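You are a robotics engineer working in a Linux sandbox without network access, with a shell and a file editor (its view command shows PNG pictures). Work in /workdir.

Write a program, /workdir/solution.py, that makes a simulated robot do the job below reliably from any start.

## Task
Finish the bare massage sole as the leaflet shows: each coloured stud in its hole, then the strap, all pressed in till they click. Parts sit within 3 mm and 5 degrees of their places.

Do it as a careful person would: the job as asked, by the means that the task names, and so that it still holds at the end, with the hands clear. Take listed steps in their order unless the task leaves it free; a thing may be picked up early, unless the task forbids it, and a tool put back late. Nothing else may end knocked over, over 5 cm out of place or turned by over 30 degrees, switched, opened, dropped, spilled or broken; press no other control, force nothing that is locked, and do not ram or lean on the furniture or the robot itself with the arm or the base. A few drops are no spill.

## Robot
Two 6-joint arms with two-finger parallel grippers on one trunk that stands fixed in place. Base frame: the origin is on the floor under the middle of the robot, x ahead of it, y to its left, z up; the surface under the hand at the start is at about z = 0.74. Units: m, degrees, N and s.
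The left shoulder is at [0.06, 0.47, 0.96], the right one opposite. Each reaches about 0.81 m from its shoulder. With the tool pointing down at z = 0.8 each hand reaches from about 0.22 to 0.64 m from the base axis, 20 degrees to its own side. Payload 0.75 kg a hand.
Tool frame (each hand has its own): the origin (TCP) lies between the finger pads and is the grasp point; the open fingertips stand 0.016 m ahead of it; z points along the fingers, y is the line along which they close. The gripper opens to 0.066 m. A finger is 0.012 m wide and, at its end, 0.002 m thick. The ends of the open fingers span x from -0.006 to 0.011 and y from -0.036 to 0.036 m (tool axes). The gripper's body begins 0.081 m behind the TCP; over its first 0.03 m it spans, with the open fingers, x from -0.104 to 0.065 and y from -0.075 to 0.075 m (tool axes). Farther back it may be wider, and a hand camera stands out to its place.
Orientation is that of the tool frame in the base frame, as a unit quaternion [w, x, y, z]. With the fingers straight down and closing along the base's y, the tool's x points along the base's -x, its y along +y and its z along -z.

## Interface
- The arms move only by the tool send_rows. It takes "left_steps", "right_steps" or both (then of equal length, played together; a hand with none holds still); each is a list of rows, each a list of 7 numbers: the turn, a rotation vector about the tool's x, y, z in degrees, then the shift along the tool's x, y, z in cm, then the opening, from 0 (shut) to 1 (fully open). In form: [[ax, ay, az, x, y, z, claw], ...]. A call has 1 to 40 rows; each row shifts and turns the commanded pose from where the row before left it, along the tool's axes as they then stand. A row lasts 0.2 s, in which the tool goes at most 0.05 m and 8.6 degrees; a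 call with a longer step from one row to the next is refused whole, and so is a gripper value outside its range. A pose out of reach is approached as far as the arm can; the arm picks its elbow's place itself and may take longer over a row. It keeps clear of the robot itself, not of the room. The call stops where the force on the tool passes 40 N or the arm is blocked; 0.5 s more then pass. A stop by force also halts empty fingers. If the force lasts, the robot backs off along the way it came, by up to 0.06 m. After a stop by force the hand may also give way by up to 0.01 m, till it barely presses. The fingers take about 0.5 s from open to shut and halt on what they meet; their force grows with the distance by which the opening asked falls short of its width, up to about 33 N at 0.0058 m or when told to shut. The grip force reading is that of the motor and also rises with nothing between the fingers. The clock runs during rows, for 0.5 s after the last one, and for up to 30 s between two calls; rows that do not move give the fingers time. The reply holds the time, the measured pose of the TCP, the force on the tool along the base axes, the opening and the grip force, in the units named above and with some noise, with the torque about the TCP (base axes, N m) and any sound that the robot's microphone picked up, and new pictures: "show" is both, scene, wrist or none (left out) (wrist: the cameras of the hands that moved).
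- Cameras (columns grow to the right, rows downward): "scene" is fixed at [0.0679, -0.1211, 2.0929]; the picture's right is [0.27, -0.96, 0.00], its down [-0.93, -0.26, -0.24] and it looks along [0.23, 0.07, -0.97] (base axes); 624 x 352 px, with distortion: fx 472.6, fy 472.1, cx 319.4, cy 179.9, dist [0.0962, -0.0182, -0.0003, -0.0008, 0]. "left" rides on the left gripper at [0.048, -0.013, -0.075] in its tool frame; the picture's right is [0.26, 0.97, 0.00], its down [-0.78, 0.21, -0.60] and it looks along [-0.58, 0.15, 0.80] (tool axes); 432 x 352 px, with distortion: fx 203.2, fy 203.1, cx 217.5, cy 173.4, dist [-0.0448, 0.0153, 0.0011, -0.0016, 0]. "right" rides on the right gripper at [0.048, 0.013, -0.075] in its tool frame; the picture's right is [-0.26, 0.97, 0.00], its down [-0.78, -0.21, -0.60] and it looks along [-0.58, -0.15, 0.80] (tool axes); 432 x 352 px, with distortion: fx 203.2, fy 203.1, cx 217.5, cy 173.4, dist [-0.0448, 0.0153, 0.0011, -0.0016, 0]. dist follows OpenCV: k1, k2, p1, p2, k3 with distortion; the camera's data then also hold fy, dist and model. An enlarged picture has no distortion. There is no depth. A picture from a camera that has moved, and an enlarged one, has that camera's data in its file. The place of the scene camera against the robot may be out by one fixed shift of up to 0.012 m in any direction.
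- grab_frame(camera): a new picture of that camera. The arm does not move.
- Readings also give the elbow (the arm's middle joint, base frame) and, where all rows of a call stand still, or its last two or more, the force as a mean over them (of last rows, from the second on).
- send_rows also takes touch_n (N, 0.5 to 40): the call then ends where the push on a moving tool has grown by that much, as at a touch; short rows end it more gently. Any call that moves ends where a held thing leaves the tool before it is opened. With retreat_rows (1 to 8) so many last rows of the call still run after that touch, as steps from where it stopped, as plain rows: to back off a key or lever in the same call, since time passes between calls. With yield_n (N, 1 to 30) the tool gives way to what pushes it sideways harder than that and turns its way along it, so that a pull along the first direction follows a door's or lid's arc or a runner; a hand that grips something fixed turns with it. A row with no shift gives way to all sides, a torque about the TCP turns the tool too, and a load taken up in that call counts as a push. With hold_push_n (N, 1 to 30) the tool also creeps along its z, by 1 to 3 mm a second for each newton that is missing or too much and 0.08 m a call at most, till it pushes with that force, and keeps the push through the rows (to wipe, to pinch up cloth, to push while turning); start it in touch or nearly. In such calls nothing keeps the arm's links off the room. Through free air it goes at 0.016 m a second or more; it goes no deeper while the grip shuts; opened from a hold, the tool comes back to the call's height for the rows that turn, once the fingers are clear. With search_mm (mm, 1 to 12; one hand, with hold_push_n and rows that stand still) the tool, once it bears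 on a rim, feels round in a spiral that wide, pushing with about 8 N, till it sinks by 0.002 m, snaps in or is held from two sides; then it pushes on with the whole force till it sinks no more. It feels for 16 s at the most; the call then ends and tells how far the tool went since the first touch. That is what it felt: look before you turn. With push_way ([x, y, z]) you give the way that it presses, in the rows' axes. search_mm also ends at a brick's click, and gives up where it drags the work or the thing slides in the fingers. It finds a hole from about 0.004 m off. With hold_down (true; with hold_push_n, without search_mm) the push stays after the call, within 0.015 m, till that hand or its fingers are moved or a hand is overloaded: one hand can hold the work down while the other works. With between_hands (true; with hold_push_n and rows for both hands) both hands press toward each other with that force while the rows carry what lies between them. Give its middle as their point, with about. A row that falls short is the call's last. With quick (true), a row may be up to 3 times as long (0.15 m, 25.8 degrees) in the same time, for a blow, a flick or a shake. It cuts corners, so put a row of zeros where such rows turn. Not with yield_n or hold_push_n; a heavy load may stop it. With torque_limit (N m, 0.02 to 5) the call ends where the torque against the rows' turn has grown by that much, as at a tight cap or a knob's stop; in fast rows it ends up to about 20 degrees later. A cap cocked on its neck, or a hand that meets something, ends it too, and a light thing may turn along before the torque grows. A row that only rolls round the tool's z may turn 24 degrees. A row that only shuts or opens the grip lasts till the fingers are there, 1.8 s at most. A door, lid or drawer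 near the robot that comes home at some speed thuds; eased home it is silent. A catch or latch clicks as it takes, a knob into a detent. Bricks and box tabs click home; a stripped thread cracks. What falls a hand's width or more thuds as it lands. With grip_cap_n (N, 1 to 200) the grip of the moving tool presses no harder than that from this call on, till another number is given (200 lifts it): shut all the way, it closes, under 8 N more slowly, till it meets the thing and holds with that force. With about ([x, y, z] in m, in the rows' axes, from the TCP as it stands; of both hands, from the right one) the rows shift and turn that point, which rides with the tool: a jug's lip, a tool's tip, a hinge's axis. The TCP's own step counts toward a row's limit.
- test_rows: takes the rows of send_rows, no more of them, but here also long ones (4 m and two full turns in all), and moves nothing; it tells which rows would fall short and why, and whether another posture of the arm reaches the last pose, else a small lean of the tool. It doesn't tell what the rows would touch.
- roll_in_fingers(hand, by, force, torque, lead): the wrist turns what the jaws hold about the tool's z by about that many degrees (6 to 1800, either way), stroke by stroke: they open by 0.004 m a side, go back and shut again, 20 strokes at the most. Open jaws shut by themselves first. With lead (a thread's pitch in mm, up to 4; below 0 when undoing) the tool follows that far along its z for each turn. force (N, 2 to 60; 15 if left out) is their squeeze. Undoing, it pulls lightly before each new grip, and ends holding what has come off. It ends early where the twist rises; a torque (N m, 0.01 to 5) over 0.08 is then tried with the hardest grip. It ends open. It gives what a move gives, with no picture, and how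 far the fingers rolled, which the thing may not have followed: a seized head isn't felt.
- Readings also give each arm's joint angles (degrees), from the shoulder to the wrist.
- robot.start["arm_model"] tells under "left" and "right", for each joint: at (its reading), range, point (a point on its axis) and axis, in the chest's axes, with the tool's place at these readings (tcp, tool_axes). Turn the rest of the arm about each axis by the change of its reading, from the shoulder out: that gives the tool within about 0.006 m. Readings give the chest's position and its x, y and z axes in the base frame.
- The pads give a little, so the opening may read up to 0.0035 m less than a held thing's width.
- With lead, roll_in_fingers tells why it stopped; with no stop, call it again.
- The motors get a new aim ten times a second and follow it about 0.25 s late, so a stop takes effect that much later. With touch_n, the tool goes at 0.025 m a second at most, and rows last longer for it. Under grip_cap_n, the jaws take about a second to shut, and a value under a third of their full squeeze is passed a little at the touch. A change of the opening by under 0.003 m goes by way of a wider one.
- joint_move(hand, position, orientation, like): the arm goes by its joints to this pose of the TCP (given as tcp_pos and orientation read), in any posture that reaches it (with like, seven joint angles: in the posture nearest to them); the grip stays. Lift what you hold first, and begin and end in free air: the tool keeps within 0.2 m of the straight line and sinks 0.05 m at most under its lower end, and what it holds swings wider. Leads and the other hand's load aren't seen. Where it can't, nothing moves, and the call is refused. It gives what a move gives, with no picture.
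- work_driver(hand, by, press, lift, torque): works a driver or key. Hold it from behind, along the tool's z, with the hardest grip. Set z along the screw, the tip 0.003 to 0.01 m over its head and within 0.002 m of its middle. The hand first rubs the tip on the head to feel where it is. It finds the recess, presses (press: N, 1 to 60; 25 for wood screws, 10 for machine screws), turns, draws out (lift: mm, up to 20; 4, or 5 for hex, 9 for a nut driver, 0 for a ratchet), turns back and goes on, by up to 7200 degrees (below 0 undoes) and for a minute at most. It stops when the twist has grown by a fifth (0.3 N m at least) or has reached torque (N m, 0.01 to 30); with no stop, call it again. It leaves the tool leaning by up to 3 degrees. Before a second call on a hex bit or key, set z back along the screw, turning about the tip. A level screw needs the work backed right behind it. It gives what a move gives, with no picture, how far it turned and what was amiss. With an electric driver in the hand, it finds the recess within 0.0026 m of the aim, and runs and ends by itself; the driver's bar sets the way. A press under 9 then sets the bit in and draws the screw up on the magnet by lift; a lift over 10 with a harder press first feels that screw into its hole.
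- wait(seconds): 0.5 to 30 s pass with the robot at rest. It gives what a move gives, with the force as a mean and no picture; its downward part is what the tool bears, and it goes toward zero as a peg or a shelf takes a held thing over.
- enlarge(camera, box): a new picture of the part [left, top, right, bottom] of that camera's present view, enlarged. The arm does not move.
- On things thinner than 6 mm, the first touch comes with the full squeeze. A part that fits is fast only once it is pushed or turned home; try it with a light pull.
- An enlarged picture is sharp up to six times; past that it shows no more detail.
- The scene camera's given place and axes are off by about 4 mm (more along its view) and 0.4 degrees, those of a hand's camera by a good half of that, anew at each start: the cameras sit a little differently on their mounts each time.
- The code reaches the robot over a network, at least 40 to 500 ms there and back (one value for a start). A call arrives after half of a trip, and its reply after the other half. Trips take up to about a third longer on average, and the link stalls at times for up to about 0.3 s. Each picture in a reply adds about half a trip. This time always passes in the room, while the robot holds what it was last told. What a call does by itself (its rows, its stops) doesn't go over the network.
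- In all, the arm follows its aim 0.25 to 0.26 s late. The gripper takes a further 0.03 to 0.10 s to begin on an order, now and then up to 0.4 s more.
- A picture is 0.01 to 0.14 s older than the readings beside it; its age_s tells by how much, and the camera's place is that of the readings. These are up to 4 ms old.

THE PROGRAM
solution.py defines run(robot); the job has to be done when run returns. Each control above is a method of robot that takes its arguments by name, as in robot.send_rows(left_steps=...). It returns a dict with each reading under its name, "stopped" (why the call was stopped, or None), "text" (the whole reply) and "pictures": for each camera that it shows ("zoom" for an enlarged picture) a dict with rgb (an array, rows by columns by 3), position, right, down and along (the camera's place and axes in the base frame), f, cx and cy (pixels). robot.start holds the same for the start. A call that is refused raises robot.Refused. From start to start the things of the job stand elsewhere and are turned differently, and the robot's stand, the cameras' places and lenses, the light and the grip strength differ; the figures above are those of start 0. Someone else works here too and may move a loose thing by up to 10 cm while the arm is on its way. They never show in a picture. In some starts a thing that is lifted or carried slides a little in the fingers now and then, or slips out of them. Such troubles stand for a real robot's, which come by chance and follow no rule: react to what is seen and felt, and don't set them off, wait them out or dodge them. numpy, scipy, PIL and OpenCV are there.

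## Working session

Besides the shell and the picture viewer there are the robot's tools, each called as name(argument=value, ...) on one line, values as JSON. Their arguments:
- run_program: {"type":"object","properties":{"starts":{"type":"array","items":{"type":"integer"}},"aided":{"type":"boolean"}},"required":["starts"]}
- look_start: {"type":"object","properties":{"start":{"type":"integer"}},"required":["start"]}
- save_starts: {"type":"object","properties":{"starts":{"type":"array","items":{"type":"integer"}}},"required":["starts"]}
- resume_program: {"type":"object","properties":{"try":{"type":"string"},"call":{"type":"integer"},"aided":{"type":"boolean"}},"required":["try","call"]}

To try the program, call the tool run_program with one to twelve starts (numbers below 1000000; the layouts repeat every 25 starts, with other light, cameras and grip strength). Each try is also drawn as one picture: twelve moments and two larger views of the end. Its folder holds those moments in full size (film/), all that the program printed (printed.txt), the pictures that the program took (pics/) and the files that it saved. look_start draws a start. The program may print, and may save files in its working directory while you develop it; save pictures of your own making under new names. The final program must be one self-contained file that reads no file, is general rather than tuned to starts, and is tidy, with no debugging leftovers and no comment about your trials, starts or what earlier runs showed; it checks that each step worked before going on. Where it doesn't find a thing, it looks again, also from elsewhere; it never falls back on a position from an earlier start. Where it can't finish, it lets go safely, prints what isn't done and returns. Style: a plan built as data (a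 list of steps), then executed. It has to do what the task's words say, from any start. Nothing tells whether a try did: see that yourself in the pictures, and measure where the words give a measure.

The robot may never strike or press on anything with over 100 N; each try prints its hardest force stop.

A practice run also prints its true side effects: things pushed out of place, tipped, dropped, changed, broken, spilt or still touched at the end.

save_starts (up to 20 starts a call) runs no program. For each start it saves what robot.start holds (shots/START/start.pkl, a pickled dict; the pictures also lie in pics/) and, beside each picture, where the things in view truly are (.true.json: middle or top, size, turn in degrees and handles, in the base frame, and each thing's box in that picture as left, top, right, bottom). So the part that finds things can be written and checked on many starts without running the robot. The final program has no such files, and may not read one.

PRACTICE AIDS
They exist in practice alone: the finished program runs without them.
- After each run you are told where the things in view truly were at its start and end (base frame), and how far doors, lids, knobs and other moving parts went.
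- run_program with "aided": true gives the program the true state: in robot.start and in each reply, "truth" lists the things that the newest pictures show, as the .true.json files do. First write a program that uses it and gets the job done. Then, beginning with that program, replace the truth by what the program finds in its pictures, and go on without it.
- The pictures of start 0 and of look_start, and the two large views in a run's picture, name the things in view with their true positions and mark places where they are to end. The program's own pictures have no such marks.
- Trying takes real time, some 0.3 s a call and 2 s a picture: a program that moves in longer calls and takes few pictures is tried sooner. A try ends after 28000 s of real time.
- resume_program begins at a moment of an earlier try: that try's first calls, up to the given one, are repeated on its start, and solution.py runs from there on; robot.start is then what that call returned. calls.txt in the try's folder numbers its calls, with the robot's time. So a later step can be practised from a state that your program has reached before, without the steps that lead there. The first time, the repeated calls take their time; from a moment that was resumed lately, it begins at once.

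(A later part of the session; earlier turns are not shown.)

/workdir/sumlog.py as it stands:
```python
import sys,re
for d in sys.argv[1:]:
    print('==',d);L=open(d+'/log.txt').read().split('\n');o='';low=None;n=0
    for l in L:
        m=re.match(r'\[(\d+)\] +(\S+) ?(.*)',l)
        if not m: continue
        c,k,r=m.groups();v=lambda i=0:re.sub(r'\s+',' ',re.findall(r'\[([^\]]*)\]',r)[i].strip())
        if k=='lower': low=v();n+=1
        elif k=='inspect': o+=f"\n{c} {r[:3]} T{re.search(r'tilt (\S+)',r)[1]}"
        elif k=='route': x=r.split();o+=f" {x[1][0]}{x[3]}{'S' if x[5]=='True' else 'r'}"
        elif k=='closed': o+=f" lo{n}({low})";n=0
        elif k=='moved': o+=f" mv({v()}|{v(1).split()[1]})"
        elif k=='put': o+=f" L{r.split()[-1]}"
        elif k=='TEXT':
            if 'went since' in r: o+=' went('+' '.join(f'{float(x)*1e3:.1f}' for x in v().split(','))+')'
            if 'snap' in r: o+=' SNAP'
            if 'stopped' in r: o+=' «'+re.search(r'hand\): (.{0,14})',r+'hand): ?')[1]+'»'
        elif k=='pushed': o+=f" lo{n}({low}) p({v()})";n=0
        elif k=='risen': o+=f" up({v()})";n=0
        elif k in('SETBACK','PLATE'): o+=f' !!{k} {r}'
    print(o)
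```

```bash
cd /workdir && python3 sumlog.py runs/024_start*; ls runs/024_start4; ls runs/024_start4/film; du -sh runs; df -h /workdir | tail -1
```

```text
== runs/024_start1

58 whi T165.9 r38r lo9(0.9 1. 1.1) mv(2.3 -1.6 -1.8|0.4) !!PLATE NOT SEEN L61 up(-0.9 0.9 33.8)
84 whi T89.3 l44r lo6(-0.8 0.1 -0.7) mv(1.7 -2.1 -1.4|-0.1) L2 up(0.3 3.1 27.3)
106 whi T47.6 r28S lo6(-1.4 0. -1.2) mv(-0.5 -2. -0.5|-0.1) L20 went(-2.9 0.7 0.1) lo4(-1. 0.7 -0.8) p(-2.6 2.2 1.3) up(-13.6 9.8 18.8)
129 whi T0.3 l30S lo4(0.1 0.4 0.4) mv(-0.7 -2.2 0.3|-0.1) L30 went(2.6 -5.5 -1.9) SNAP «it sank and be» lo4(0.4 1. -3.7) p(3.4 -5.1 -0.7) up(5.3 -5.4 36.2)
150 red T139.2 !!SETBACK there is no red part where it was expected
161 red T179.3 l45r lo9(0.8 -0.8 0.8) mv(-1.7 -1.9 -0.9|-1.2) L47 up(-0.3 1.1 27.5)
186 red T88.4 l44r lo4(0.3 -0.2 0.) mv(-0.9 -2.1 0.9|1.) L44 went(2.4 -1.7 -1.1) «the force on t» lo6(-0.4 -0.2 0.3) p(3. -1. -0.8) up(4.1 0. 29.8)
208 red T1.4 r20S lo6(-0.8 -1. -1.) mv(-0.8 -2.2 1.1|-2.6) !!PLATE NOT SEEN L17 went(1.6 1.1 -0.9) SNAP «it sank and be» lo4(0.1 -0.2 -0.4) p(2.6 2.2 -0.7) up(3. 3.5 33.1)
230 red T160.8 l36r lo6(-0.8 -0.3 -1.8) mv(-0.9 -2.6 0.3|-0.1) L35 up(-2. 3.2 27.4)
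251 red T88.5 l48r lo4(0.2 -0.4 0.6) mv(-0.6 -2. 1.1|1.6) !!PLATE NOT SEEN L38 went(2.0 0.9 -2.0) lo5(-0.3 0.9 -0.8) p(2.6 1.7 -2.1) up(10.6 9.3 17.8)
272 red T1.6 r15S lo4(0.5 0.1 -1.4) mv(-0.7 -2.1 1.3|-2.8) L13 went(2.2 1.4 -9.4) SNAP «it sank and be» lo5(-1.1 -1.1 -0.9) p(2.6 1.3 -1.) up(1.5 3. 29.4)
294 red T1.3 l35S lo4(-0.2 -0. -3.1) mv(1.5 -2.3 1.9|-0.) L35 went(3.2 -5.5 -1.0) SNAP «it sank and be» lo5(0.6 0.4 -1.7) p(4.6 -4.8 0.7) up(7.3 -5.9 41.6)
316 gre T89.7 l45r lo6(-0.1 0.5 -0.1) mv(-0.4 -1.7 0.4|-0.5) L46 went(0.6 -0.3 -0.2) lo9(-0.2 -0.9 -0.5) p(0.6 -0.6 -1.9) up(-0.6 1.8 19.7)
344 gre T3.4 r20S lo4(-0. -0.2 -1.2) mv(-0.7 -1.8 0.2|4.3) !!PLATE NOT SEEN L24 went(1.3 0.3 -8.7) «it sank and be» lo2(-1.1 0.2 -1.4) p(0.3 0.9 0.6) up(0.5 3.2 33.9)
362 gre T0.9 r15S lo6(0.7 -0.1 -1.) mv(-0.1 -2.1 2.|-7.4) L8 went(0.6 0.6 -2.5) SNAP «it sank and be» lo4(-0.6 -0.8 -1.6) p(2.4 2.1 -2.6) up(1.4 3.9 27.9)
384 gre T2.4 r15S lo5(-0.7 -0.6 -0.9) mv(0.2 -1.7 -0.1|-5.7) L9 went(-0.5 0.1 -0.6) SNAP «it sank and be» lo6(0.1 0.4 -0.7) p(-0.1 0.8 2.5) up(-1.1 2.2 33.4)
407 yel T0.9 r15S lo5(-0.2 0.1 -0.2) mv(-0.8 -2. -0.|-2.) L13 went(0.5 1.0 -1.9) SNAP «it sank and be» lo4(-0.3 -0.2 -0.) p(1.3 1.2 -1.1) up(-0.9 2.7 28.3)
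428 yel T2.0 r25S lo6(-1.6 -1.2 -1.5) mv(0.5 -1.9 0.4|0.2) L24 went(0.1 -0.8 -0.2) SNAP lo6(0. -0.1 -0.7) p(1.3 -0.7 0.1) up(-1.6 -7.6 14.7)
453 yel T0.8 l15r lo6(-0.4 0.3 -0.5) mv(-1.2 -2. 0.9|-1.7) L13 went(-0.5 2.5 0.0) lo4(-0.2 -0.2 -0.1) p(0.7 1.5 -0.6) up(1.4 14.3 14.6)
475 yel T1.0 r15S lo5(-0.6 -1.5 -1.3) mv(-0.7 -2.1 0.8|-2.5) L12 went(0.4 0.5 -0.9) SNAP «it sank and be» lo5(0.4 -0.4 -2.) p(1.8 0.9 -0.5) up(2.3 2.6 30.7)
498 yel T0.8 r30S lo6(0. 0.1 -0.9) mv(-0.6 -2. 0.9|-0.1) L30 went(0.7 0.7 -0.9) SNAP «it sank and be» lo6(0.4 0. 0.1) p(1.9 1.2 -0.) up(1.3 5.4 31.4)
523 str T4.5 r45r lo6(0.5 0.3 -1.6) mv(1.4 -0.1 0.7|0.1) L45 up(-0.5 2.8 27.5)
545 str T0.9 r7S lo6(1.2 0.4 -0.8) mv(0.5 -2.1 -0.4|2.4) !!PLATE NOT SEEN L10 went(0.4 1.2 -2.9) SNAP «it sank and be» lo7(0.7 -2.7 -3.4) p(1.6 -0.5 1.1) up(-1.1 -0.8 31.6)
== runs/024_start24

58 whi T0.8 r15S lo4(-0.5 -0.6 -2.1) mv(-0.2 -3.2 -0.2|0.7) L15 went(0.0 0.0 0.1) lo4(-0.2 -1.1 -1.2) p(0.4 -0.6 2.8) up(-7.3 -10.6 15.3)
78 whi T0.7 r20S lo5(0. 0.5 0.5) mv(-0.7 -3.3 -0.5|-1.) L19 went(1.5 1.0 -1.5) SNAP «it sank and be» lo9(-0.4 -0.6 -0.) p(1.7 1.7 -1.) up(-2. 3.3 27.4)
105 red T1.4 r15S lo6(-0.4 0.2 -0.3) mv(-0.1 -3.4 1.3|-2.) !!PLATE NOT SEEN L13 went(1.6 0.7 -0.8) SNAP «it sank and be» lo5(-0.3 0.7 -0.7) p(3.8 1.4 0.1) up(2.2 3. 31.7)
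128 red T1.4 r25S lo5(0.3 -0.6 -1.8) mv(0.1 -3.3 -0.1|-0.4) L24 went(-7.2 -2.8 -0.1) lo6(-0.4 -0.1 -1.4) p(-6.8 -2.4 2.3) up(-19. 4. 13.7)
152 red T2.9 l30S lo6(-0.2 0.3 -0.1) mv(-0.7 -3.4 1.|-0.5) L29 went(3.6 -4.9 -8.6) «it sank and be» lo5(0.2 -0.5 -0.8) p(4.4 -6.9 -0.7) up(7.5 -7.9 38.6)
176 gre T0.8 r30S lo6(-0. -0.8 -3.7) mv(-0.1 -2.1 0.2|-4.4) !!PLATE NOT SEEN L26 went(-3.5 -4.1 -0.1) lo6(-0.1 0.8 -2.2) p(-3.3 -3.6 3.8) up(-12.7 -8.1 10.7)
201 gre T3.4 l15r lo4(0.2 0.4 -0.2) mv(-2.1 -3.4 0.3|-1.6) L14 went(1.2 0.3 0.1) lo5(-0.4 0. -1.8) p(3.2 -0.2 -0.9) up(12.2 8.6 15.4)
222 gre T0.8 r15S lo7(-0.1 0.2 -0.9) mv(0.7 -3.3 1.3|-5.2) L10 went(0.9 1.1 -0.9) SNAP «it sank and be» lo5(-0.2 0.3 0.5) p(2.5 1.8 -1.6) up(-0.3 4.7 28.1)
247 gre T4.9 l15r lo4(-0.5 0.2 0.) mv(-0.7 -3.5 1.|-1.3) L14 went(1.4 1.2 -0.1) lo6(-0.4 0.4 -0.8) p(3.1 0.4 -1.1) up(11.5 9.4 25.4)
269 gre T1.3 r15S lo6(-0.4 0.3 0.1) mv(-0.3 -3.4 1.|-4.6) L10 went(2.5 0.4 -10.9) SNAP «it sank and be» lo5(-0.6 0.4 -1.5) p(2.9 1.3 -2.5) up(0.8 3.6 26.1)
292 yel T0.3 r15S lo7(-0.3 -0.2 0.) mv(0. -3.2 0.6|-2.6) L13 went(0.6 0.9 -0.8) SNAP «it sank and be» lo4(0.4 0.1 0.4) p(1.5 1.9 -1.) up(-0.3 3.2 27.2)
315 yel T2.2 r15S lo6(-0.3 0.2 -0.) mv(0.1 -3.2 0.6|-2.4) !!PLATE NOT SEEN L13 went(1.5 1.2 -10.6) SNAP «it sank and be» lo6(-0.7 -1. -0.5) p(1.1 0.3 -2.4) up(-1.7 1.2 25.)
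339 yel T1.4 r15S lo8(-0.5 -0.6 -1.2) mv(0.4 -3.3 1.|-2.) L13 went(0.5 0.8 -0.4) SNAP «it sank and be» lo5(0.2 -0.6 -0.6) p(2. 1. -0.2) up(-0.9 2.9 31.1)
364 yel T2.4 r20S lo5(-1.3 -0.8 -1.) mv(-0.2 -3.1 0.2|-1.9) !!PLATE NOT SEEN L18 went(0.3 0.3 -0.8) SNAP «it sank and be» lo7(-0.3 0.1 -1.3) p(0.4 -0.1 0.3) up(-3.3 1.7 30.)
389 str T1.9 l38r lo6(-0.4 -0.1 -0.2) mv(1.8 -2.7 -0.5|2.3) L40 up(1.4 2.6 24.1)
416 str T2.7 r7S lo3(-0.8 -1.8 -4.4) mv(-0.2 -3.4 -0.3|0.1) !!PLATE NOT SEEN L7 went(-0.3 0.4 -1.0) SNAP «it sank and be» lo7(-1.5 -1. -1.5) p(-1.8 -0.5 4.2) up(-6.2 -1.1 34.6)
== runs/024_start4

56 whi T1.7 r15S lo5(-0.6 -1.2 -0.9) mv(0.1 -3.1 -0.5|-0.2) L15 went(-0.1 -0.5 0.1) lo6(0.1 0.4 0.2) p(0.1 -0.4 1.2) up(-12.8 -4.1 14.4)
79 whi T1.1 r10S lo7(-0.4 0.2 -0.5) mv(-0.1 -3.2 0.3|1.3) L11 went(-0.1 0.1 -0.7) «it sank and be» lo3(-0.8 -0.2 -0.5) p(0.4 0.2 0.5) up(-2.2 1.3 29.1)
101 red T141.4 !!SETBACK there is no red part where it was expected
112 red T2.5 r15S lo8(-0. -0.3 0.3) mv(-1.2 -3.2 1.5|-3.2) !!PLATE NOT SEEN L12 went(3.7 1.3 -10.0) SNAP «it sank and be» lo6(-1.3 -0.4 -1.7) p(3.7 1.2 -1.6) up(3. 3. 30.1)
138 red T178.7 r44r lo9(-0.2 0.2 0.7) mv(-1.2 -1.8 -1.2|2.9) L43 up(-3.6 -3.3 23.6)
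160 red T89.3 r39r lo6(-0.6 0. 0.2) mv(0.1 -2.9 0.4|1.1) L51 went(0.4 1.6 -0.1) lo6(0.5 -0.8 -1.9) p(1.2 0.4 -0.3) up(4.5 -4.3 18.2)
183 red T3.0 r15S lo4(-0.1 0.2 -0.4) mv(-0.4 -3. 1.|-3.5) L12 went(0.3 0.1 -0.9) SNAP «it sank and be» lo5(-0.3 0.7 -2.3) p(0.9 0.7 -0.9) up(-2.4 3.1 28.9)
204 red T1.6 r10S lo5(-0.1 -0.9 -0.9) mv(-1.2 -3.1 0.7|-3.1) L7 went(-0.4 -0.6 0.1) lo6(-0.2 -0.1 -1.) p(-0. 0.3 -0.2) up(-7. -2.8 17.7)
227 gre T2.8 r15S lo4(-0.4 0.9 -1.9) mv(-0.3 -3. 0.9|-3.1) !!PLATE NOT SEEN L12 went(-0.7 -0.8 0.1) lo6(-0.6 0.8 -1.8) p(-0.3 0.7 0.5) up(-10.6 -3.2 8.8)
249 gre T4.0 r10S lo6(0.2 -1.9 -1.1) mv(1. -2.6 1.3|-3.9) L5 went(0.6 0.6 -0.2) «it sank and be» lo7(0.4 1.3 -0.7) p(1.3 1.7 -0.8) up(-0.6 3.2 27.9)
274 gre T2.8 r10S lo5(-0.6 -0.2 -0.7) mv(-0.3 -2.9 0.4|-2.6) L7 went(-0.1 -0.1 -0.2) SNAP «it sank and be» lo6(0.2 0.5 -0.1) p(1.5 0.9 0.) up(0.5 2.4 27.4)
297 yel T1.1 r15S lo4(0.1 0.2 0.1) mv(-0.5 -3. 0.6|-2.8) L12 went(-0.2 -0.1 -1.1) SNAP «it sank and be» lo6(0.8 1.6 -0.7) p(0.9 0.4 -1.1) up(-1.5 2.2 26.8)
319 yel T1.8 r20S lo3(-0.7 -1.8 -0.7) mv(-1.2 -3.2 0.4|-2.4) !!PLATE NOT SEEN L17 went(0.5 0.5 -8.2) «the force on t» lo6(0.3 0.1 0.) p(1.3 1.6 -0.3) up(-1.1 1.5 27.9)
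340 yel T0.9 r30S lo4(-1.1 -2.7 -3.2) mv(0.5 -2.8 -0.|0.9) L30 went(-0.3 -0.4 -0.1) lo6(-0.2 0.7 -0.7) p(-0.3 0.2 2.9) up(-8.7 -0.8 18.6)
362 yel T1.5 r15S lo4(-0.6 -1. -0.5) mv(0.1 -3. -0.2|-1.8) L13 went(1.0 0.4 -0.9) SNAP «it sank and be» lo5(-0.2 0.4 -0.5) p(1.8 0.9 0.7) up(-0.2 2.6 29.1)
383 str T0.9 r30S lo3(-0.9 -0.8 -2.) mv(0.7 -0.7 -1.3|-4.3) !!PLATE NOT SEEN L25 went(3.4 -3.4 -4.9) SNAP «it sank and be» lo5(-0.6 1.4 -1.) p(3.3 -2.1 2.4) up(0.3 -3.1 30.4)
== runs/024_start6
 !!SETBACK the sole has been moved
104 whi T0.7 r15S lo4(-0.5 -1.1 -0.8) mv(0. -3.2 -0.2|0.9) L16 went(0.7 0.8 -0.8) SNAP «it sank and be» lo5(-0.2 -0.4 -1.3) p(1. 0.9 0.6) up(-0.1 3. 32.9)
126 whi T0.2 l30S lo5(-0.2 -0.2 0.2) mv(1.6 0.6 0.6|2.8) L33 went(1.2 -2.8 -1.6) SNAP «it sank and be» lo2(2. 4. -4.3) p(3.2 1.1 2.9) up(7.7 -0.1 44.2)
146 red T0.8 r25S lo6(0.6 -0.2 -0.7) mv(-2. -3.3 0.3|-0.5) !!PLATE NOT SEEN L25 went(1.1 0.8 -0.8) SNAP «it sank and be» lo6(-0.9 -0.5 -1.8) p(0.9 0.7 0.2) up(0.5 2.7 35.4)
171 red T159.4 l30r lo4(-1.8 0.4 -0.6) mv(-1.5 -3.1 1.|0.2) L40 up(-1.4 3.6 27.3)
191 red T90.8 l41r lo6(0.4 0.8 -1.4) mv(-1.7 -3.4 0.9|-0.) !!PLATE NOT SEEN L50 went(0.3 -0.2 -0.1) «the force on t» lo5(0.2 -0.2 -0.6) p(2. -1.1 -0.3) up(2.9 -1. 35.6)
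214 red T1.7 r20S lo7(-0.1 0.5 -0.3) mv(-0.5 -3.2 0.6|-1.8) L18 went(1.3 1.0 -0.9) SNAP «it sank and be» lo6(-0.2 0.3 -2.1) p(1.7 1.7 -0.2) up(0.1 4.4 32.8)
240 red T91.5 l37r lo4(-5.3 1.2 -1.8) mv(0.9 -3.3 0.5|-1.7) L53 went(1.6 -1.4 -0.2) lo5(0. -0.3 0.3) p(1.5 -1.6 0.7) up(-0.2 -6.6 22.9)
261 red T0.5 r20S lo4(-0.4 -1. -0.9) mv(-0.4 -3.3 0.7|-0.7) L19 went(1.0 1.1 -0.8) «it sank and be» lo3(-1.3 -1.5 -1.1) p(1.5 1.8 -0.6) up(-0.5 3.6 30.3)
280 gre T4.4 r20S lo4(0.3 0.3 -0.2) mv(0.3 -2.8 -0.4|0.8) !!PLATE NOT SEEN L21 went(3.7 7.7 -0.3) «it sank and be» lo4(-0.2 -0.4 -1.6) p(4.1 8.9 0.4) up(3.7 11.4 34.6)
300 gre T90.9 l36r lo7(-0.5 1.1 -0.6) mv(-0.5 -3.2 0.1|-0.5) L54 went(0.1 -0.5 0.0) lo5(-0.7 0.5 -0.9) p(0.2 -1.5 1.1) up(-11.3 -8.8 21.7)
325 gre T1.4 r20S lo4(-0.7 -1. -0.7) mv(0.2 -2.3 -0.4|-2.6) L17 went(2.1 2.5 -8.1) SNAP «it sank and be» lo4(-0.2 0.3 0.4) p(2.9 4.2 0.1) up(1. 7.1 33.2) !!SETBACK no green part is to be seen !!SETBACK no green part is to be seen
358 yel T3.2 r15S lo4(-0.4 -1.9 -1.7) mv(-0.3 -3.3 -0.1|-1.1) L13 went(0.0 -1.2 0.2) lo4(-0. 0.2 -0.1) p(1.5 -0.2 1.2) up(-5.4 -3.9 14.7)
378 yel T1.5 r15S lo6(0.2 0.2 0.6) mv(-0.1 -3.4 0.5|-1.7) !!PLATE NOT SEEN L13 went(-0.1 0.2 -0.8) SNAP «it sank and be» lo6(0.4 0.7 -0.9) p(0.9 0.9 -0.5) up(-3. 2.1 28.7)
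402 yel T1.4 r30S lo6(-0.4 -0. -0.) mv(-0.3 -3.3 0.6|0.2) L30 went(2.4 2.2 -0.9) SNAP «it sank and be» lo7(-0.3 -0.4 -0.7) p(2.8 2.6 0.3) up(3.6 6.8 36.1)
428 yel T1.9 l15r lo4(-1.2 1.5 -2.1) mv(-0.9 -2.7 0.9|-0.1) L15 went(1.6 -0.1 0.0) lo6(-0.4 -0.5 -0.6) p(3.3 -0.7 0.9) up(8.8 7.4 15.6)
450 yel T1.1 r15S lo4(-0.9 -1.4 -1.3) mv(-0.2 -2.7 0.2|-2.5) L12 went(1.5 1.4 -1.0) SNAP «it sank and be» lo4(0.2 -0.1 0.4) p(1.7 2.1 0.3) up(-2. 1.4 30.6)
471 str T0.8 l22r lo9(0.6 0.1 -1.8) mv(1.4 -1.1 -0.2|0.3) L23 up(0.2 6.7 18.5)
501 str T2.6 r15S lo5(0.6 -0.4 -0.5) mv(-0.5 -1.4 -1.6|-2.9) !!PLATE NOT SEEN L12 went(-7.3 -1.3 -8.6) SNAP «it sank and be» lo9(2. -0.9 3.5) p(-5.7 -1.9 3.5) up(-9.2 -2.1 34.4)
calls.txt
film
film.png
fits.pkl
log.txt
pics
printed.txt
rec.pkl
solution.py
00_0s.png
01_35s.png
02_77s.png
03_108s.png
04_143s.png
05_200s.png
06_263s.png
07_334s.png
08_417s.png
09_523s.png
10_680s.png
11_843s.png
854M	runs
/dev/vda        252G  2.3G   79G   3% /
```

```bash
cd /workdir && sed -n 20,140p runs/024_start4/log.txt | cut -c1-260
```

```text
[39]     carry right [  60. -220.  980.] level 0.78 q [ 90.  -18.5 124.7   0.   73.8  -0. ]
[46] survey [ 457.1 -239.9    0.1] [403.9 -75.8   0.1] [('white', [477.0, -120.0]), ('white', [302.0, 35.0]), ('red', [431.0, -159.0]), ('red', [282.0, -9.0]), ('red', [295.0, -199.0]), ('green', [564.0, -119.0]), ('green', [352.0, -158.0]), ('green', [286.0, 
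[46] cal 9:0.09 25:0.14 8:0.17 12:0.15 17:0.19 18:0.16 16:0.18 14:0.19 18:0.35 16:0.23 12:0.28 19:0.31 14:0.53 19:0.22 10:0.07 8:0.09 5:0.10 26:0.06 16:0.06
[52] survey [ 452.8 -237.4   -0.3] [400.5 -72.1  -0.3] [('white', [473.0, -117.0]), ('white', [299.0, 41.0]), ('red', [428.0, -156.0]), ('red', [279.0, -4.0]), ('red', [291.0, -195.0]), ('green', [348.0, -154.0]), ('green', [561.0, -117.0]), ('green', [282.0, 
[52] STEP ('white', (64, 0))
[52]     carry right [295.1   3.1 812.4] level 0.86 q [ 61.6  33.2  94.5  16.5  27.7 -37.6]
[54]     carry right [270.7  46.5 817. ] level 0.78 q [ 74.9  49.8  59.5 -18.6  66.8  91.2]
[56]   inspect white [298.3  38.3 753.9] tilt 1.7 az -152.9 like [0.53, 0.65] | true-fit [3.6 1.7 0.6] tilt 0 yaw -58.0
[56]   route 0.1 right lean 15 to True [ 516.8 -237.7  768.5] 0
[56]     carry right [298.2  38.1 795.9] level 0.78 q [66.  43.1 76.8 -0.1 41.6 -5.5]
[58]   hover white [298.1  38.2 754.1] tilt 0.1 az -133.8 like [0.58] | true-fit [3.9 1.8 0.4] tilt 0 yaw -58.0
[58]     shift [-0.2 -0.1  0.2]
[58]       lower [ 0.1  0.9 26.8] [-0.2 -0.3  0.2] [1.3, 5.4, 6.3]
[59]       lower [0.9 0.4 7.8] [-0.4 -0.2  0. ] [1.8, 6.0, 4.9]
[60]       lower [-0.1 -0.4  1.9] [0.2 0.2 0.1] [1.4, 5.7, 5.7]
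[61]       lower [ 0.1 -0.8  1.1] [ 0.1  0.1 -0. ] [-0.3, -3.2, 5.0]
[62]       lower [-0.6 -1.2 -0.9] [-0.   0.3  0. ] [-2.8, -8.4, 6.0]
[63]     closed [-1.5  3.1 -1. ] w 0.0237 28.1
[63]     carry right [ 517.1 -241.1  811.2] level 0.8 q [27.7 32.8 93.2 -0.8 35.6 -3.8]
[65]   grip white [ 515.5 -236.5  795.5] tilt 0.8 az -57.3 like [0.53] | true-fit [5.5 3.4 0. ] tilt 0 yaw -98.0
[65]     moved in hand [ 0.1 -3.1 -0.5] [ 0.1 -0.2 -0. ] w 0.0237 28.2
[66]     plate 6 of 6 [-0.  -0.6  0.2] res [0.1 0.2 0.3 0.3 0.2 0.2]
[66]     put cost 0.0 lean 15
[66]       lower [-0.8  1.8 16. ] [ 0.6  0.5 -0.1] [-2.8, -1.2, 5.8]
[67]       lower [ 1.  -0.1 11.5] [ 0.3 -0.2  0. ] [3.6, 1.6, 6.1]
[68]       lower [-0.3 -1.1  2.1] [-0.1  0.1 -0. ] [3.9, 1.4, 5.8]
[69]       lower [ 0.3 -1.2  0.9] [-0.2 -0.  -0.1] [-1.4, -1.8, 5.4]
[70]       lower [-0.1  1.   0.5] [-0.  -0.3 -0.1] [6.3, 2.9, 4.5]
[71]       lower [0.1 0.4 0.2] [ 0.3 -0.1  0.1] [-6.0, -0.3, 4.7]
[72]       TEXT the right tool went since the first touch: [-0.0001, -0.0005, 0.0001]
[72]     pushed [ 0.1 -0.4  1.2] [5.0, 4.6, 12.9] None None
[73]     opened [-1.5  1.5  1.3] [6.6, 3.8, 12.0]
[74]     risen [-12.8  -4.1  14.4] [6.0, 3.0, -9.1]
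[75]     plate 5 of 5 [ 0.2 -0.8 -0.4] res [0.5 0.1 0.2 0.2 0.2]
[75]   seated white [ 516.9 -239.3  768.5] tilt 0.0 az 0.0 like [] | true-fit [5.1 2.3 1. ] tilt 0 yaw -95.0
[75] STEP ('white', (-76, 0))
[75]     carry right [ 454.3 -149.6  812.4] level 0.82 q [ 36.7  30.  100.6  18.7  25.2 -40.8]
[77]     carry right [419.7 -93.3 793. ] level 0.81 q [ 53.7  42.5  78.9 -20.4  52.8  86.5]
[79]   inspect white [ 469.3 -118.8  758.8] tilt 1.1 az 176.2 like [0.7, 0.8] | true-fit [ 4.6  2.8 -0.3] tilt 0 yaw -90.0
[79]   route 0.4 right lean 10 to True [ 377.  -238.1  768.5] 0
[79]     carry right [ 470.  -118.3  800.4] level 0.8 q [42.2 41.1 78.8 -2.2 46.5  2.4]
[81]   hover white [ 469.  -118.6  758.6] tilt 0.0 az -14.6 like [0.84] | true-fit [ 5.   2.6 -0.1] tilt 0 yaw -90.0
[81]     shift [-0.3  0.2 -0.2]
[81]       lower [ 0.7  1.6 29.1] [ 0.4 -0.2  0.1] [3.6, 5.2, 5.9]
[82]       lower [-1.5 -0.5  7.3] [-0.3  0.4  0.3] [-3.2, -3.3, 5.2]
[83]       lower [-0.9 -0.3  2.9] [-0.1  0.3 -0.2] [-4.2, -3.0, 5.7]
[84]       lower [1.8 1.  1.5] [ 0.3 -0.4 -0.1] [-1.6, -1.5, 6.1]
[85]       lower [ 0.5 -0.5  0.1] [-0.2 -0.1 -0.1] [-5.7, -6.4, 3.8]
[86]       lower [ 0.4 -0.5 -0.1] [-0.2 -0.1 -0.1] [-5.6, -3.8, 3.4]
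[87]       lower [-0.4  0.2 -0.5] [-0.1  0.2  0.3] [5.7, 4.8, 3.9]
[88]     closed [-0.6  3.1 -0.7] w 0.0234 28.2
[88]     carry right [ 379.9 -239.2  811.3] level 0.8 q [ 35.2  18.7 117.6   5.9  31.4 -31.9]
[90]   grip white [ 377.  -237.8  800.3] tilt 1.0 az 45.9 like [0.52] | true-fit [ 6.1  2.8 -0.8] tilt 1 yaw -69.0
[90]     moved in hand [-0.1 -3.2  0.3] [ 0.   1.3 -0. ] w 0.0234 28.1
[91]     plate 7 of 9 [-0.1 -0.4 -0. ] res [0.1 0.1 0.1 0.  0.2 0.2 0.3]
[91]     put cost 0.2 lean 11
[91]       lower [ 0.5  1.1 20.8] [-0.8  0.7 -9.9] [3.3, 2.7, 6.6]
[92]       lower [ 0.4 -0.2  5. ] [-0.1 -0.2  0.1] [3.9, 4.1, 6.8]
[93]       lower [-0.8 -0.2 -0.5] [ 0.2  0.3 -0.2] [-0.8, 1.2, 6.1]
[94]       TEXT the right tool went since the first touch: [-0.0001, 0.0001, -0.0007] | stopped in row 5 (right hand): it sank and bears again, or is held from two sides; the commanded pose is now the measured one
[94]     pushed [0.4 0.2 0.5] [0.1, 0.7, 5.8] stopped in row 5 (right hand): it sank and bears again, or is held from two sides; the commanded pose is now the measured one None
[95]     opened [-0.1  0.7  0.9] [8.8, 5.0, 1.3]
[96]     risen [-2.2  1.3 29.1] [3.1, 2.6, -9.4]
[97]     plate 8 of 14 [0.4 0.5 0. ] res [0.4 0.5 0.2 0.1 0.  0.1 0.2 1.2]
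[97]   seated white [ 377.3 -237.9  768.5] tilt 0.0 az 0.0 like [] | true-fit [5.7 2.9 0. ] tilt 0 yaw -59.0
[97] STEP ('red', (100, 17))
[97]     carry right [285.  -62.3 793. ] level 0.82 q [ 58.5  29.9 103.3  15.7  31.8 -52.1]
[99]     carry right [337.3  -4.2 793. ] level 0.78 q [  55.9   56.8   50.6   11.6   78.6 -128.5]
[101]   inspect red [272.9  -3.5 750.2] tilt 141.4 az 118.1 like [0.0, 0.04] | true-fit [  0.4 -64.1  -2.2] tilt 180 yaw 163.0
[101] SETBACK there is no red part where it was expected
[101]     carry right [  60. -220.  980.] level 0.78 q [ 92.2 -18.1 124.4  -1.6  70.1   0.8]
[108] survey [ 453.2 -238.3   -0.6] [400.5 -72.1  -0.3] [('red', [428.0, -156.0]), ('red', [291.0, -195.0]), ('red', [268.0, -72.0]), ('green', [348.0, -154.0]), ('green', [561.0, -117.0]), ('green', [282.0, -139.0]), ('yellow', [472.0, -25.0]), ('yellow', [49
[108] STEP ('red', (100, 17))
[108]     carry right [ 385.4 -186.4  800.7] level 0.78 q [ 43.   25.6 108.   -3.   34.9   6.6]
[110]     carry right [ 446.4 -188.3  812.4] level 0.81 q [  27.7   36.4   88.5   26.5   56.2 -109.2]
[112]   inspect red [ 427.1 -156.4  755.1] tilt 2.5 az -129.5 like [0.69, 0.64] | true-fit [ 4.8  2.3 -0.6] tilt 0 yaw 54.0
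[112]   route 0.1 right lean 15 to True [ 553.4 -222.4  768.5] 0
[112]     carry right [ 427.  -156.6  797.1] level 0.78 q [ 40.7  30.5 100.9   3.9  30.4 -16.6]
[114]   hover red [ 427.  -156.5  755. ] tilt 0.0 az 42.4 like [0.69] | true-fit [ 5.   2.5 -0.5] tilt 0 yaw 54.0
[114]     shift [-0.  -0.1 -0. ]
[114]       lower [ 2.6 -2.  28.6] [-0.1  0.4 -0.2] [0.2, -0.2, 5.7]
[115]       lower [ 0.1 -0.1 18.7] [-0.1  0.2 -0.1] [3.1, 2.8, 6.6]
[116]       lower [-1.2  1.4  4.8] [ 0.1 -0.3  0.5] [4.4, 2.7, 5.3]
[117]       lower [-0.8 -0.8  0.9] [ 0.1  0.1 -0.2] [-7.0, -4.9, 5.5]
[118]       lower [-0.6 -1.3  0. ] [-0.3 -0.1 -0.1] [-12.3, -11.2, 7.4]
[119]       lower [-0.4 -1.1  0. ] [-0.3 -0.1  0. ] [-16.8, -14.3, 8.3]
[120]       lower [-0.3 -0.6  0.2] [0.1 0.2 0.2] [-12.8, -12.5, 9.1]
[121]       lower [-0.  -0.3  0.3] [0.2 0.1 0.1] [-12.6, -13.5, 7.1]
[122]     closed [ 1.3  3.1 -0.4] w 0.0166 28.3
[122]     carry right [ 556.  -224.6  812.5] level 0.81 q [27.3 39.4 80.3 -0.4 41.7 -3.7]
[124]   grip red [ 554.3 -220.6  797.1] tilt 3.2 az -149.3 like [0.6] | true-fit [4.6 2.5 0.4] tilt 1 yaw 32.0
[124]     moved in hand [-1.2 -3.2  1.5] [ 0.  -3.2 -0. ] w 0.0166 27.7
[125]     PLATE NOT SEEN
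[125]     put cost 0.0 lean 12
[125]       lower [ 0.6  1.5 17.7] [ 1.7 -2.7  0.6] [-5.4, -2.6, 4.9]
[126]       lower [ 1.6 -0.4  4.7] [-0.  -0.3 -0. ] [-18.7, -10.7, 2.3]
[127]       lower [1.  0.7 4.6] [ 0.4 -0.1  0.1] [-1.3, 0.8, 5.1]
[128]       lower [ 1.1 -0.2  3.2] [ 0.2 -0.1 -0.5] [4.6, 1.6, 4.7]
[129]       lower [-1.  -0.9 -0.5] [-0.4  0.2  0. ] [-2.2, -1.4, 2.7]
[130]       lower [-1.3 -0.4 -1.7] [-0.2  0.5  0.1] [-14.5, -6.2, 4.5]
[131]       TEXT the right tool went since the first touch: [0.0037, 0.0013, -0.01] | heard: snap | stopped in row 5 (right hand): it sank and bears again, or is held from two sides; the commanded pose is now the measured one
[131]     pushed [ 3.7  1.2 -1.6] [-0.5, -0.6, 2.5] stopped in row 5 (right hand): it sank and bears again, or is held from two sides; the commanded pose is now the measured one snap
[132]     opened [ 3.3  2.6 -1.6] [4.9, 1.0, 2.0]
[133]     risen [ 3.   3.  30.1] [3.4, 1.1, -8.2]
[134]   seated red [ 553.4 -222.4  768.5] tilt 0.0 az 0.0 like [] | true-fit [7.6 4.4 0. ] tilt 0 yaw 32.0
[134] STEP ('red', (26, -18))
[134]     carry right [ 274.5 -129.7  793. ] level 0.82 q [ 54.1  22.  118.5  20.8  26.  -62. ]
[136]     carry right [326.8 -71.6 793. ] level 0.81 q [  52.5   43.7   76.5   11.7   66.8 -134.6]
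[138]   inspect red [269.7 -70.8 747.5] tilt 178.7 az -60.4 like [0.45, 0.63] | true-fit [4.4 1.8 0. ] tilt 180 yaw 163.0
[138]   route 15.1 right lean 44 to False [354.4 -94.9 763. ] 90
[138]     carry right [275.  -72.4 785.7] level 0.78 q [  47.1   47.5   81.6   38.2   73.9 -133.9]
[140]   hover red [269.3 -70.6 747. ] tilt 178.7 az -61.1 like [0.63] | true-fit [4.8 1.6 0.5] tilt 180 yaw 163.0
[140]     shift [-0.4  0.2 -0.4]
[140]       lower [ 0.3 -2.1 28.3] [-0.4  0.   0.1] [-4.9, -6.1, 5.3]
[141]       lower [ 0.7 -0.6  7.2] [-0.4  0.3  0. ] [-11.3, -13.0, 6.0]
[142]       lower [1.4 0.7 2.5] [ 0.2 -0.3 -0.2] [2.9, 2.8, 5.1]
[143]       lower [0.3 1.5 0.8] [ 0.2 -0.2 -0.3] [-3.8, -5.7, 5.9]
[144]       lower [0.3 1.4 0.8] [ 0.3 -0.2 -0. ] [1.6, 2.0, 4.8]
[145]       lower [0.  0.7 0.7] [0.4 0.  0.1] [5.3, 6.1, 3.0]
[146]       lower [-0.1  0.4  0.7] [ 0.3  0.1 -0.2] [7.5, 6.8, 4.3]
[147]       lower [-0.2  0.   0.7] [0.2 0.2 0. ] [-7.5, -7.0, 6.8]
```

View /workdir/start0/pics/000_scene.png

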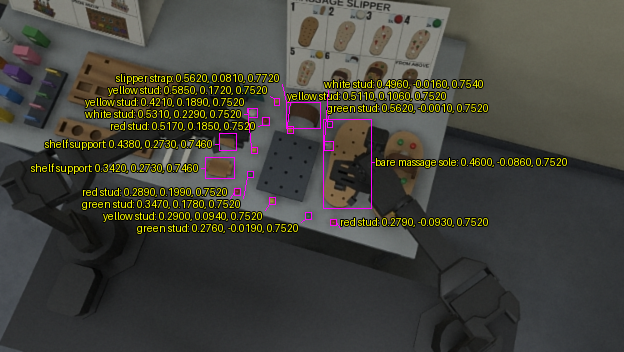

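```bash
cd /workdir && for f in b11 b12 b13 b14 b15; do echo "# $f"; cat $f.py; done | cut -c1-240
```

```text
# b11
from b10 import *
A=[]
for d in ('024_start24','024_start4','024_start1','024_start6'):
    T=track(d)
    for a,b in zip(T,T[1:]):
        if a[1]==b[1] and 1<b[4]<40: A.append(np.r_[b[4],b[3],b[2]-a[2],b[5]-a[5],b[6]-b[5],a[6]-a[5],b[6],b[6]-a[6],int(d[9:]),b[1]=='left'])
A=np.array(A);pickle.dump(A,open('ctl.pkl','wb'))
since,nr,dt=A[:,:3].T;dc,e,e0,q,dq=(A[:,3+6*k:9+6*k] for k in range(5))
def cart(q,e):
    p,Q=forward(q*DEG,0);p0,Q0=forward((q-e)*DEG,0);W=about(2,-q[:,0]*DEG)
    return np.einsum('nij,nj->ni',W,p-p0)/MM,np.einsum('nij,nj->ni',W,turn_of(Q@Q0.transpose(0,2,1)))/DEG
P,Rv=cart(q,e);P0,R0=cart(q,e0)
small=(nr<=5)&(nr>2)&(dc[:,1]>0)
for lo,hi in ((2,5),(5,9),(9,13),(13,18),(18,40)):
    m=small&(since>=lo)&(since<hi);print(lo,hi,m.sum(),'pos',P[m].mean(0),P[m].std(0),'rot',Rv[m].mean(0),Rv[m].std(0),'q',e[m].std(0))
m=small;print('diff',(P-P0)[m].std(0),(Rv-R0)[m].std(0))
m=small&(abs(dc).max(1)<.3);print('tiny',m.sum(),(P-P0)[m].std(0),(Rv-R0)[m].std(0))
m=(abs(dc).max(1)==0);print('still',m.sum(),(P-P0)[m].mean(0),(P-P0)[m].std(0),(Rv-R0)[m].std(0))
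for j in range(6):
    m=small;X=np.c_[np.ones(m.sum()),np.tanh(dq[m,j]/.1),np.tanh(dc[m,j]/.2)];c=np.linalg.lstsq(X,e[m,j],rcond=None)[0];print(j,c,(e[m,j]-X@c).std())
# b12
from b10 import *
R=load('024_start24')
for i in range(292,322):
    r=R[i][2]
    if R[i][0]=='send_rows' or 'left_tcp_pos' in r:
        p,Q,sh=jr(r,'left');pr,Qr,shr=jr(r,'right');j=np.array(r['right_joint angles'])[[0,1,3,4,5,6]]
        print(i,R[i][0][:4],p/MM,r['left_orientation'],r['left_joint angles'],'| ik-j',inverse(pr,Qr,shr)/DEG-j)
# b13
from b10 import *
def segs(d):
    R=load(d);cmd={s:jr(R[0][2],s)[:2] for s in('left','right')};out={'left':[],'right':[]}
    for i,c in enumerate(R):
        if c[0]!='send_rows': continue
        r=c[2];s='left' if 'left_steps' in c[1] else 'right';p,Q=cmd[s];rows=np.array(c[1][s+'_steps']);pm,Qm,sh=jr(r,s);C=[]
        for w in rows: p=p+Q@np.round(w[3:6],2)/100;Q=Q@turn(w[:3]*DEG);C.append(inverse(p,Q,sh)/DEG)
        reset=bool(r['stopped']) or 'hold_push_n' in c[1]
        if reset: p,Q=pm,Qm;C=[inverse(p,Q,sh)/DEG]
        cmd[s]=p,Q;out[s].append((reset,np.array(C),inverse(pm,Qm,sh)/DEG,r['time_s'],i,pm[2]))
    return out
def resid(S,j,f):
    o=[];x=None
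    for reset,C,m,t,i,z in S:
        if reset or x is None: x=C[-1,j];prev=None;n=0
        for c in C[:,j]: x=min(max(x,c-f),c+f)
        r=m[j]-x;n+=1
        if prev is not None and n>4 and 3<=len(C)<=5 and t-tp<2.2: o.append(r-prev)
        prev=r;tp=t
    return np.array(o)
for d in ('024_start24','024_start4','024_start1','024_start6'):
    S=segs(d)
    for s in ('right','left'):
        if len(S[s])<60: continue
        o=[]
        for j in range(6):
            fs=np.arange(0,.7,.03);v=[np.median(abs(resid(S[s],j,f)))*1.48 for f in fs];o.append(f'{fs[np.argmin(v)]:.2f}({min(v):.2f}/{v[0]:.2f})')
        print(d,s,len(resid(S[s],0,0)),*o)
# b14
from b10 import *
def jac(q):
    p,Q=forward(q,0)
    return np.array([np.r_[(forward(q+d,0)[0]-p),turn_of(forward(q+d,0)[1]@Q.T)]/1e-6 for d in np.eye(6)*1e-6]).T
for d in ('024_start24','024_start4','024_start1','024_start6'):
    R=load(d);T=track(d)
    for s in ('right','left'):
        X=[];Y=[]
        def tau(t): r=R[t[0]][2];return jac(t[6]*DEG).T@np.r_[r[s+'_ft_force'],r[s+'_moment']]
        for a,b in zip(T,T[1:]):
            if a[1]==b[1]==s and 1<=b[4]<40 and b[3]<9: X.append((b[6]-b[5]-a[6]+a[5])*DEG);Y.append(tau(b)-tau(a))
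        X,Y=np.array(X),np.array(Y)
        if len(X)>20: print(d,s,len(X),'k',(X*Y).sum(0)/(X*X).sum(0),'k2',(Y*Y).sum(0)/(X*Y).sum(0),'tau sd',Y.std(0))
# b15
import dv
from dv import *
dv.log=lambda *a:0
o=[];lab=[]
orig=Plate.correct
def corr(self,view,target):
    exp=self.holes()[self.open];ok=orig(self,view,target)
    if not ok:
        im=np.uint8(np.clip(view.rgb*1.6,0,255))
        for p in view.project(find_holes([view],self.top)): cv2.circle(im,tuple(np.int32(p).tolist()),9,(0,255,0),1)
        for p in view.project(exp): cv2.circle(im,tuple(np.int32(p).tolist()),2,(255,0,255),-1)
        o.append(im);lab.append(rb.n)
    return ok
Plate.correct=corr
rb=Replay('024_start24')
try: run(rb)
except Exception as e: print(repr(e))
mont(o[:9],3,'v/a.png',labels=lab)
```

```bash
cd /workdir && cat b10.py | cut -c1-220; python3 b14.py; python3 b13.py
```

```text
from dv import *
np.set_printoptions(precision=2)
def jr(r,s):
    sh=np.array([.06,.47 if s=='left' else -.47,.96]);Q=Rotation.from_quat(np.roll(r[s+'_orientation'],-1)).as_matrix();p=np.array(r[s+'_tcp_pos']);return p,Q,sh
def track(d):
    R=load(d);cmd={s:jr(R[0][2],s)[:2] for s in('left','right')};out=[];since={'left':0,'right':0}
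    for i,c in enumerate(R):
        if c[0]!='send_rows': continue
        r=c[2];s='left' if 'left_steps' in c[1] else 'right';p,Q=cmd[s];rows=np.array(c[1][s+'_steps'])
        for w in rows: p=p+Q@w[3:6]/100;Q=Q@turn(w[:3]*DEG)
        pm,Qm,sh=jr(r,s);since[s]+=1
        if r['stopped']: p,Q=pm,Qm;since[s]=0
        elif 'hold_push_n' in c[1]: since[s]=1000
        cmd[s]=p,Q;out.append((i,s,r['time_s'],len(rows),since[s],inverse(p,Q,sh)/DEG,inverse(pm,Qm,sh)/DEG))
    return out
if __name__=='__main__':
  T=track('024_start24')
  for a,b in zip(T,T[1:]):
    if 312<=b[0]<365: print(b[0],f'{b[2]-a[2]:4.1f}',f'{b[3]:2d}',f'{b[4]:2d}','dc',' '.join(f'{x:6.2f}' for x in b[5]-a[5]),'| m-c',' '.join(f'{x:5.2f}' for x in b[6]-b[5]),f'| {b[6][1]:.0f} {b[6][2]:.0f}')
024_start24 right 108 k [ 97.83 161.09 385.15   2.7  -16.29  -0.68] k2 [  444.14   751.29   806.05   562.85 -9033.94  -177.02] tau sd [0.61 2.8  4.38 0.18 2.27 0.06]
024_start4 right 116 k [143.86 183.2  363.43  12.08  24.88  -0.73] k2 [ 882.75  475.64  750.97  456.75 4802.17  -88.64] tau sd [1.18 2.47 3.85 0.48 1.85 0.07]
024_start1 right 126 k [138.85 152.83 362.03   7.01   7.7    2.47] k2 [ 1366.21   584.76   847.06   523.59 14433.6     42.79] tau sd [1.04 2.65 4.03 0.36 2.16 0.07]
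024_start1 left 82 k [137.55 107.42 326.17  19.53  85.51   5.94] k2 [3448.03  466.4  1005.37  666.72 2304.77   31.1 ] tau sd [1.57 2.18 3.5  0.62 2.16 0.07]
024_start6 right 110 k [166.87 163.8  376.84   2.86  99.06   0.66] k2 [ 579.2   639.92  960.18  620.61 1918.09  172.14] tau sd [0.8  2.79 4.36 0.19 2.49 0.07]
024_start6 left 39 k [207.98 126.94 307.63  36.04 115.22   1.29] k2 [1265.67  425.52  862.25  292.9  1056.33  100.89] tau sd [1.37 2.15 3.54 0.61 2.02 0.07]
024_start24 right 90 0.18(0.07/0.15) 0.00(0.14/0.14) 0.39(0.13/0.37) 0.09(0.26/0.28) 0.15(0.31/0.34) 0.06(0.25/0.29)
024_start24 left 30 0.12(0.05/0.12) 0.00(0.12/0.12) 0.12(0.18/0.36) 0.03(0.23/0.25) 0.03(0.20/0.25) 0.06(0.24/0.27)
024_start4 right 109 0.18(0.08/0.19) 0.00(0.13/0.13) 0.57(0.11/0.27) 0.21(0.32/0.41) 0.30(0.21/0.27) 0.24(0.40/0.50)
024_start1 right 92 0.12(0.06/0.14) 0.00(0.14/0.14) 0.54(0.18/0.36) 0.15(0.23/0.30) 0.36(0.31/0.39) 0.03(0.34/0.36)
024_start1 left 62 0.12(0.04/0.12) 0.00(0.15/0.15) 0.24(0.17/0.29) 0.09(0.22/0.25) 0.15(0.19/0.30) 0.09(0.25/0.32)
024_start6 right 76 0.09(0.07/0.16) 0.00(0.14/0.14) 0.36(0.20/0.38) 0.15(0.22/0.24) 0.39(0.27/0.36) 0.12(0.33/0.46)
024_start6 left 59 0.15(0.07/0.17) 0.00(0.11/0.11) 0.24(0.20/0.43) 0.12(0.20/0.25) 0.24(0.26/0.31) 0.18(0.20/0.26)
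```

```bash
cd /workdir && python3 b11.py; grep -A9 -E "hover (red|green|yellow)" runs/024_start4/log.txt | grep -E "lower|hover" | sed -E 's/hover.*/--/; s/ +lower//' | awk '{print}' | cut -d']' -f1,2 | tr '\n' ' ' | sed 's/--/\n/g' | cut -c1-250
```

```text
2 5 0 pos [nan nan nan] [nan nan nan] rot [nan nan nan] [nan nan nan] q [nan nan nan nan nan nan]
5 9 78 pos [ 1.54 -1.14  6.53] [2.09 2.13 2.83] rot [-0.33 -0.59  0.04] [0.38 0.48 0.27] q [0.15 0.35 0.43 0.62 0.36 0.54]
9 13 89 pos [ 1.73 -0.82  6.44] [2.83 1.87 3.65] rot [-0.31 -0.7   0.08] [0.41 0.53 0.23] q [0.2  0.34 0.46 0.6  0.43 0.52]
13 18 139 pos [ 1.44 -0.72  6.69] [2.5  1.58 3.16] rot [-0.11 -0.69 -0.02] [0.28 0.49 0.24] q [0.18 0.29 0.51 0.45 0.46 0.47]
18 40 105 pos [ 2.29 -0.98  6.72] [2.28 3.04 4.32] rot [-0.07 -0.57 -0.08] [0.42 0.52 0.43] q [0.26 0.42 0.49 0.57 0.41 0.5 ]
diff [2.26 1.37 2.25] [0.18 0.43 0.22]
tiny 30 [1.   1.15 1.13] [0.15 0.25 0.21]
still 52 [ 0.13 -0.11 -0.14] [0.59 0.4  0.39] [0.15 0.19 0.15]
0 [-0.03  0.03 -0.19] 0.16639674102998958
1 [-0.74  0.21 -0.24] 0.35678643599627824
2 [ 0.05 -0.07 -0.29] 0.4241885587866794
3 [-0.29  0.11 -0.29] 0.5370424534363156
4 [-0.01  0.02 -0.23] 0.3947326458756321
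5 [ 0.18  0.16 -0.31] 0.46697180791786475
[114]   
 [114] [ 2.6 -2.  28.6 [115] [ 0.1 -0.1 18.7 [116] [-1.2  1.4  4.8 [117] [-0.8 -0.8  0.9 [118] [-0.6 -1.3  0.  [119] [-0.4 -1.1  0.  [120] [-0.3 -0.6  0.2 [121] [-0.  -0.3  0.3 [140]   
 [140] [ 0.3 -2.1 28.3 [141] [ 0.7 -0.6  7.2 [142] [1.4 0.7 2.5 [143] [0.3 1.5 0.8 [144] [0.3 1.4 0.8 [145] [0.  0.7 0.7 [146] [-0.1  0.4  0.7 [147] [-0.2  0.   0.7 [162]   
 [162] [-3.9  1.3 24.8 [163] [ 1.7 -1.3 15.2 [164] [ 3.4  1.8 12.3 [165] [0.3 0.4 6.9 [166] [-1.5 -1.2  0.7 [167] [-0.6  0.   0.2 [185]   
 [185] [-1.   0.4 27.6 [186] [-0.4 -1.   5.7 [187] [-1.3 -0.3  0.8 [188] [-0.1  0.2 -0.4 [206]   
 [206] [-0.3  6.2 29.6 [207] [ 1.  -0.8 19.8 [208] [-1.2 -0.1  5.9 [209] [-1.4 -2.1 -0.4 [210] [-0.1 -0.9 -0.9 [229]   
 [229] [ 0.9 -1.4 25.  [230] [ 0.5 -0.3  7.9 [231] [-1.  -0.3  0.9 [232] [-0.4  0.9 -1.9 [251]   
 [251] [-0.8  1.1 25.5 [252] [ 0.7 -0.4  8.  [253] [ 0.  -1.4  1.9 [254] [-0.9  2.2  1.  [255] [-0.6  1.9  1.1 [256] [ 0.2 -1.9 -1.1 [276]   
 [276] [ 0.6 -1.5 27.  [277] [ 1.2 -0.5  6.2 [278] [1.1 0.6 2.7 [279] [-0.7  0.4 -0.1 [280] [-0.6 -0.2 -0.7 [299]   
 [299] [ 0.6  2.1 28.7 [300] [ 1.2 -1.4  9.1 [301] [-0.2 -1.3  4.6 [302] [0.1 0.2 0.1 [321]   
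 [321] [-1.3  0.9 23.7 [322] [-0.  -1.3  4.9 [323] [-0.7 -1.8 -0.7 [342]   
 [342] [-3.8 -2.5 16.6 [343] [ 1.4  0.4 12.8 [344] [2.3 1.8 6.3 [345] [-1.1 -2.7 -3.2 [364]   
 [364] [-0.7  0.4 28.3 [365] [0.2 0.6 6.6 [366] [-0.2  0.3  2.  [367] [-0.6 -1.  -0.5 /workdir/b11.py:15: RuntimeWarning: Mean of empty slice.
  m=small&(since>=lo)&(since<hi);print(lo,hi,m.sum(),'pos',P[m].mean(0),P[m].std(0),'rot',Rv[m].mean(0),Rv[m].std(0),'q',e[m].std(0))
numpy/_core/_methods.py:136: RuntimeWarning: invalid value encountered in divide
  ret = um.true_divide(
numpy/_core/_methods.py:222: RuntimeWarning: Degrees of freedom <= 0 for slice
  ret = _var(a, axis=axis, dtype=dtype, out=out, ddof=ddof,
numpy/_core/_methods.py:180: RuntimeWarning: invalid value encountered in divide
  arrmean = um.true_divide(arrmean, div, out=arrmean,
numpy/_core/_methods.py:211: RuntimeWarning: invalid value encountered in divide
  ret = um.true_divide(
```

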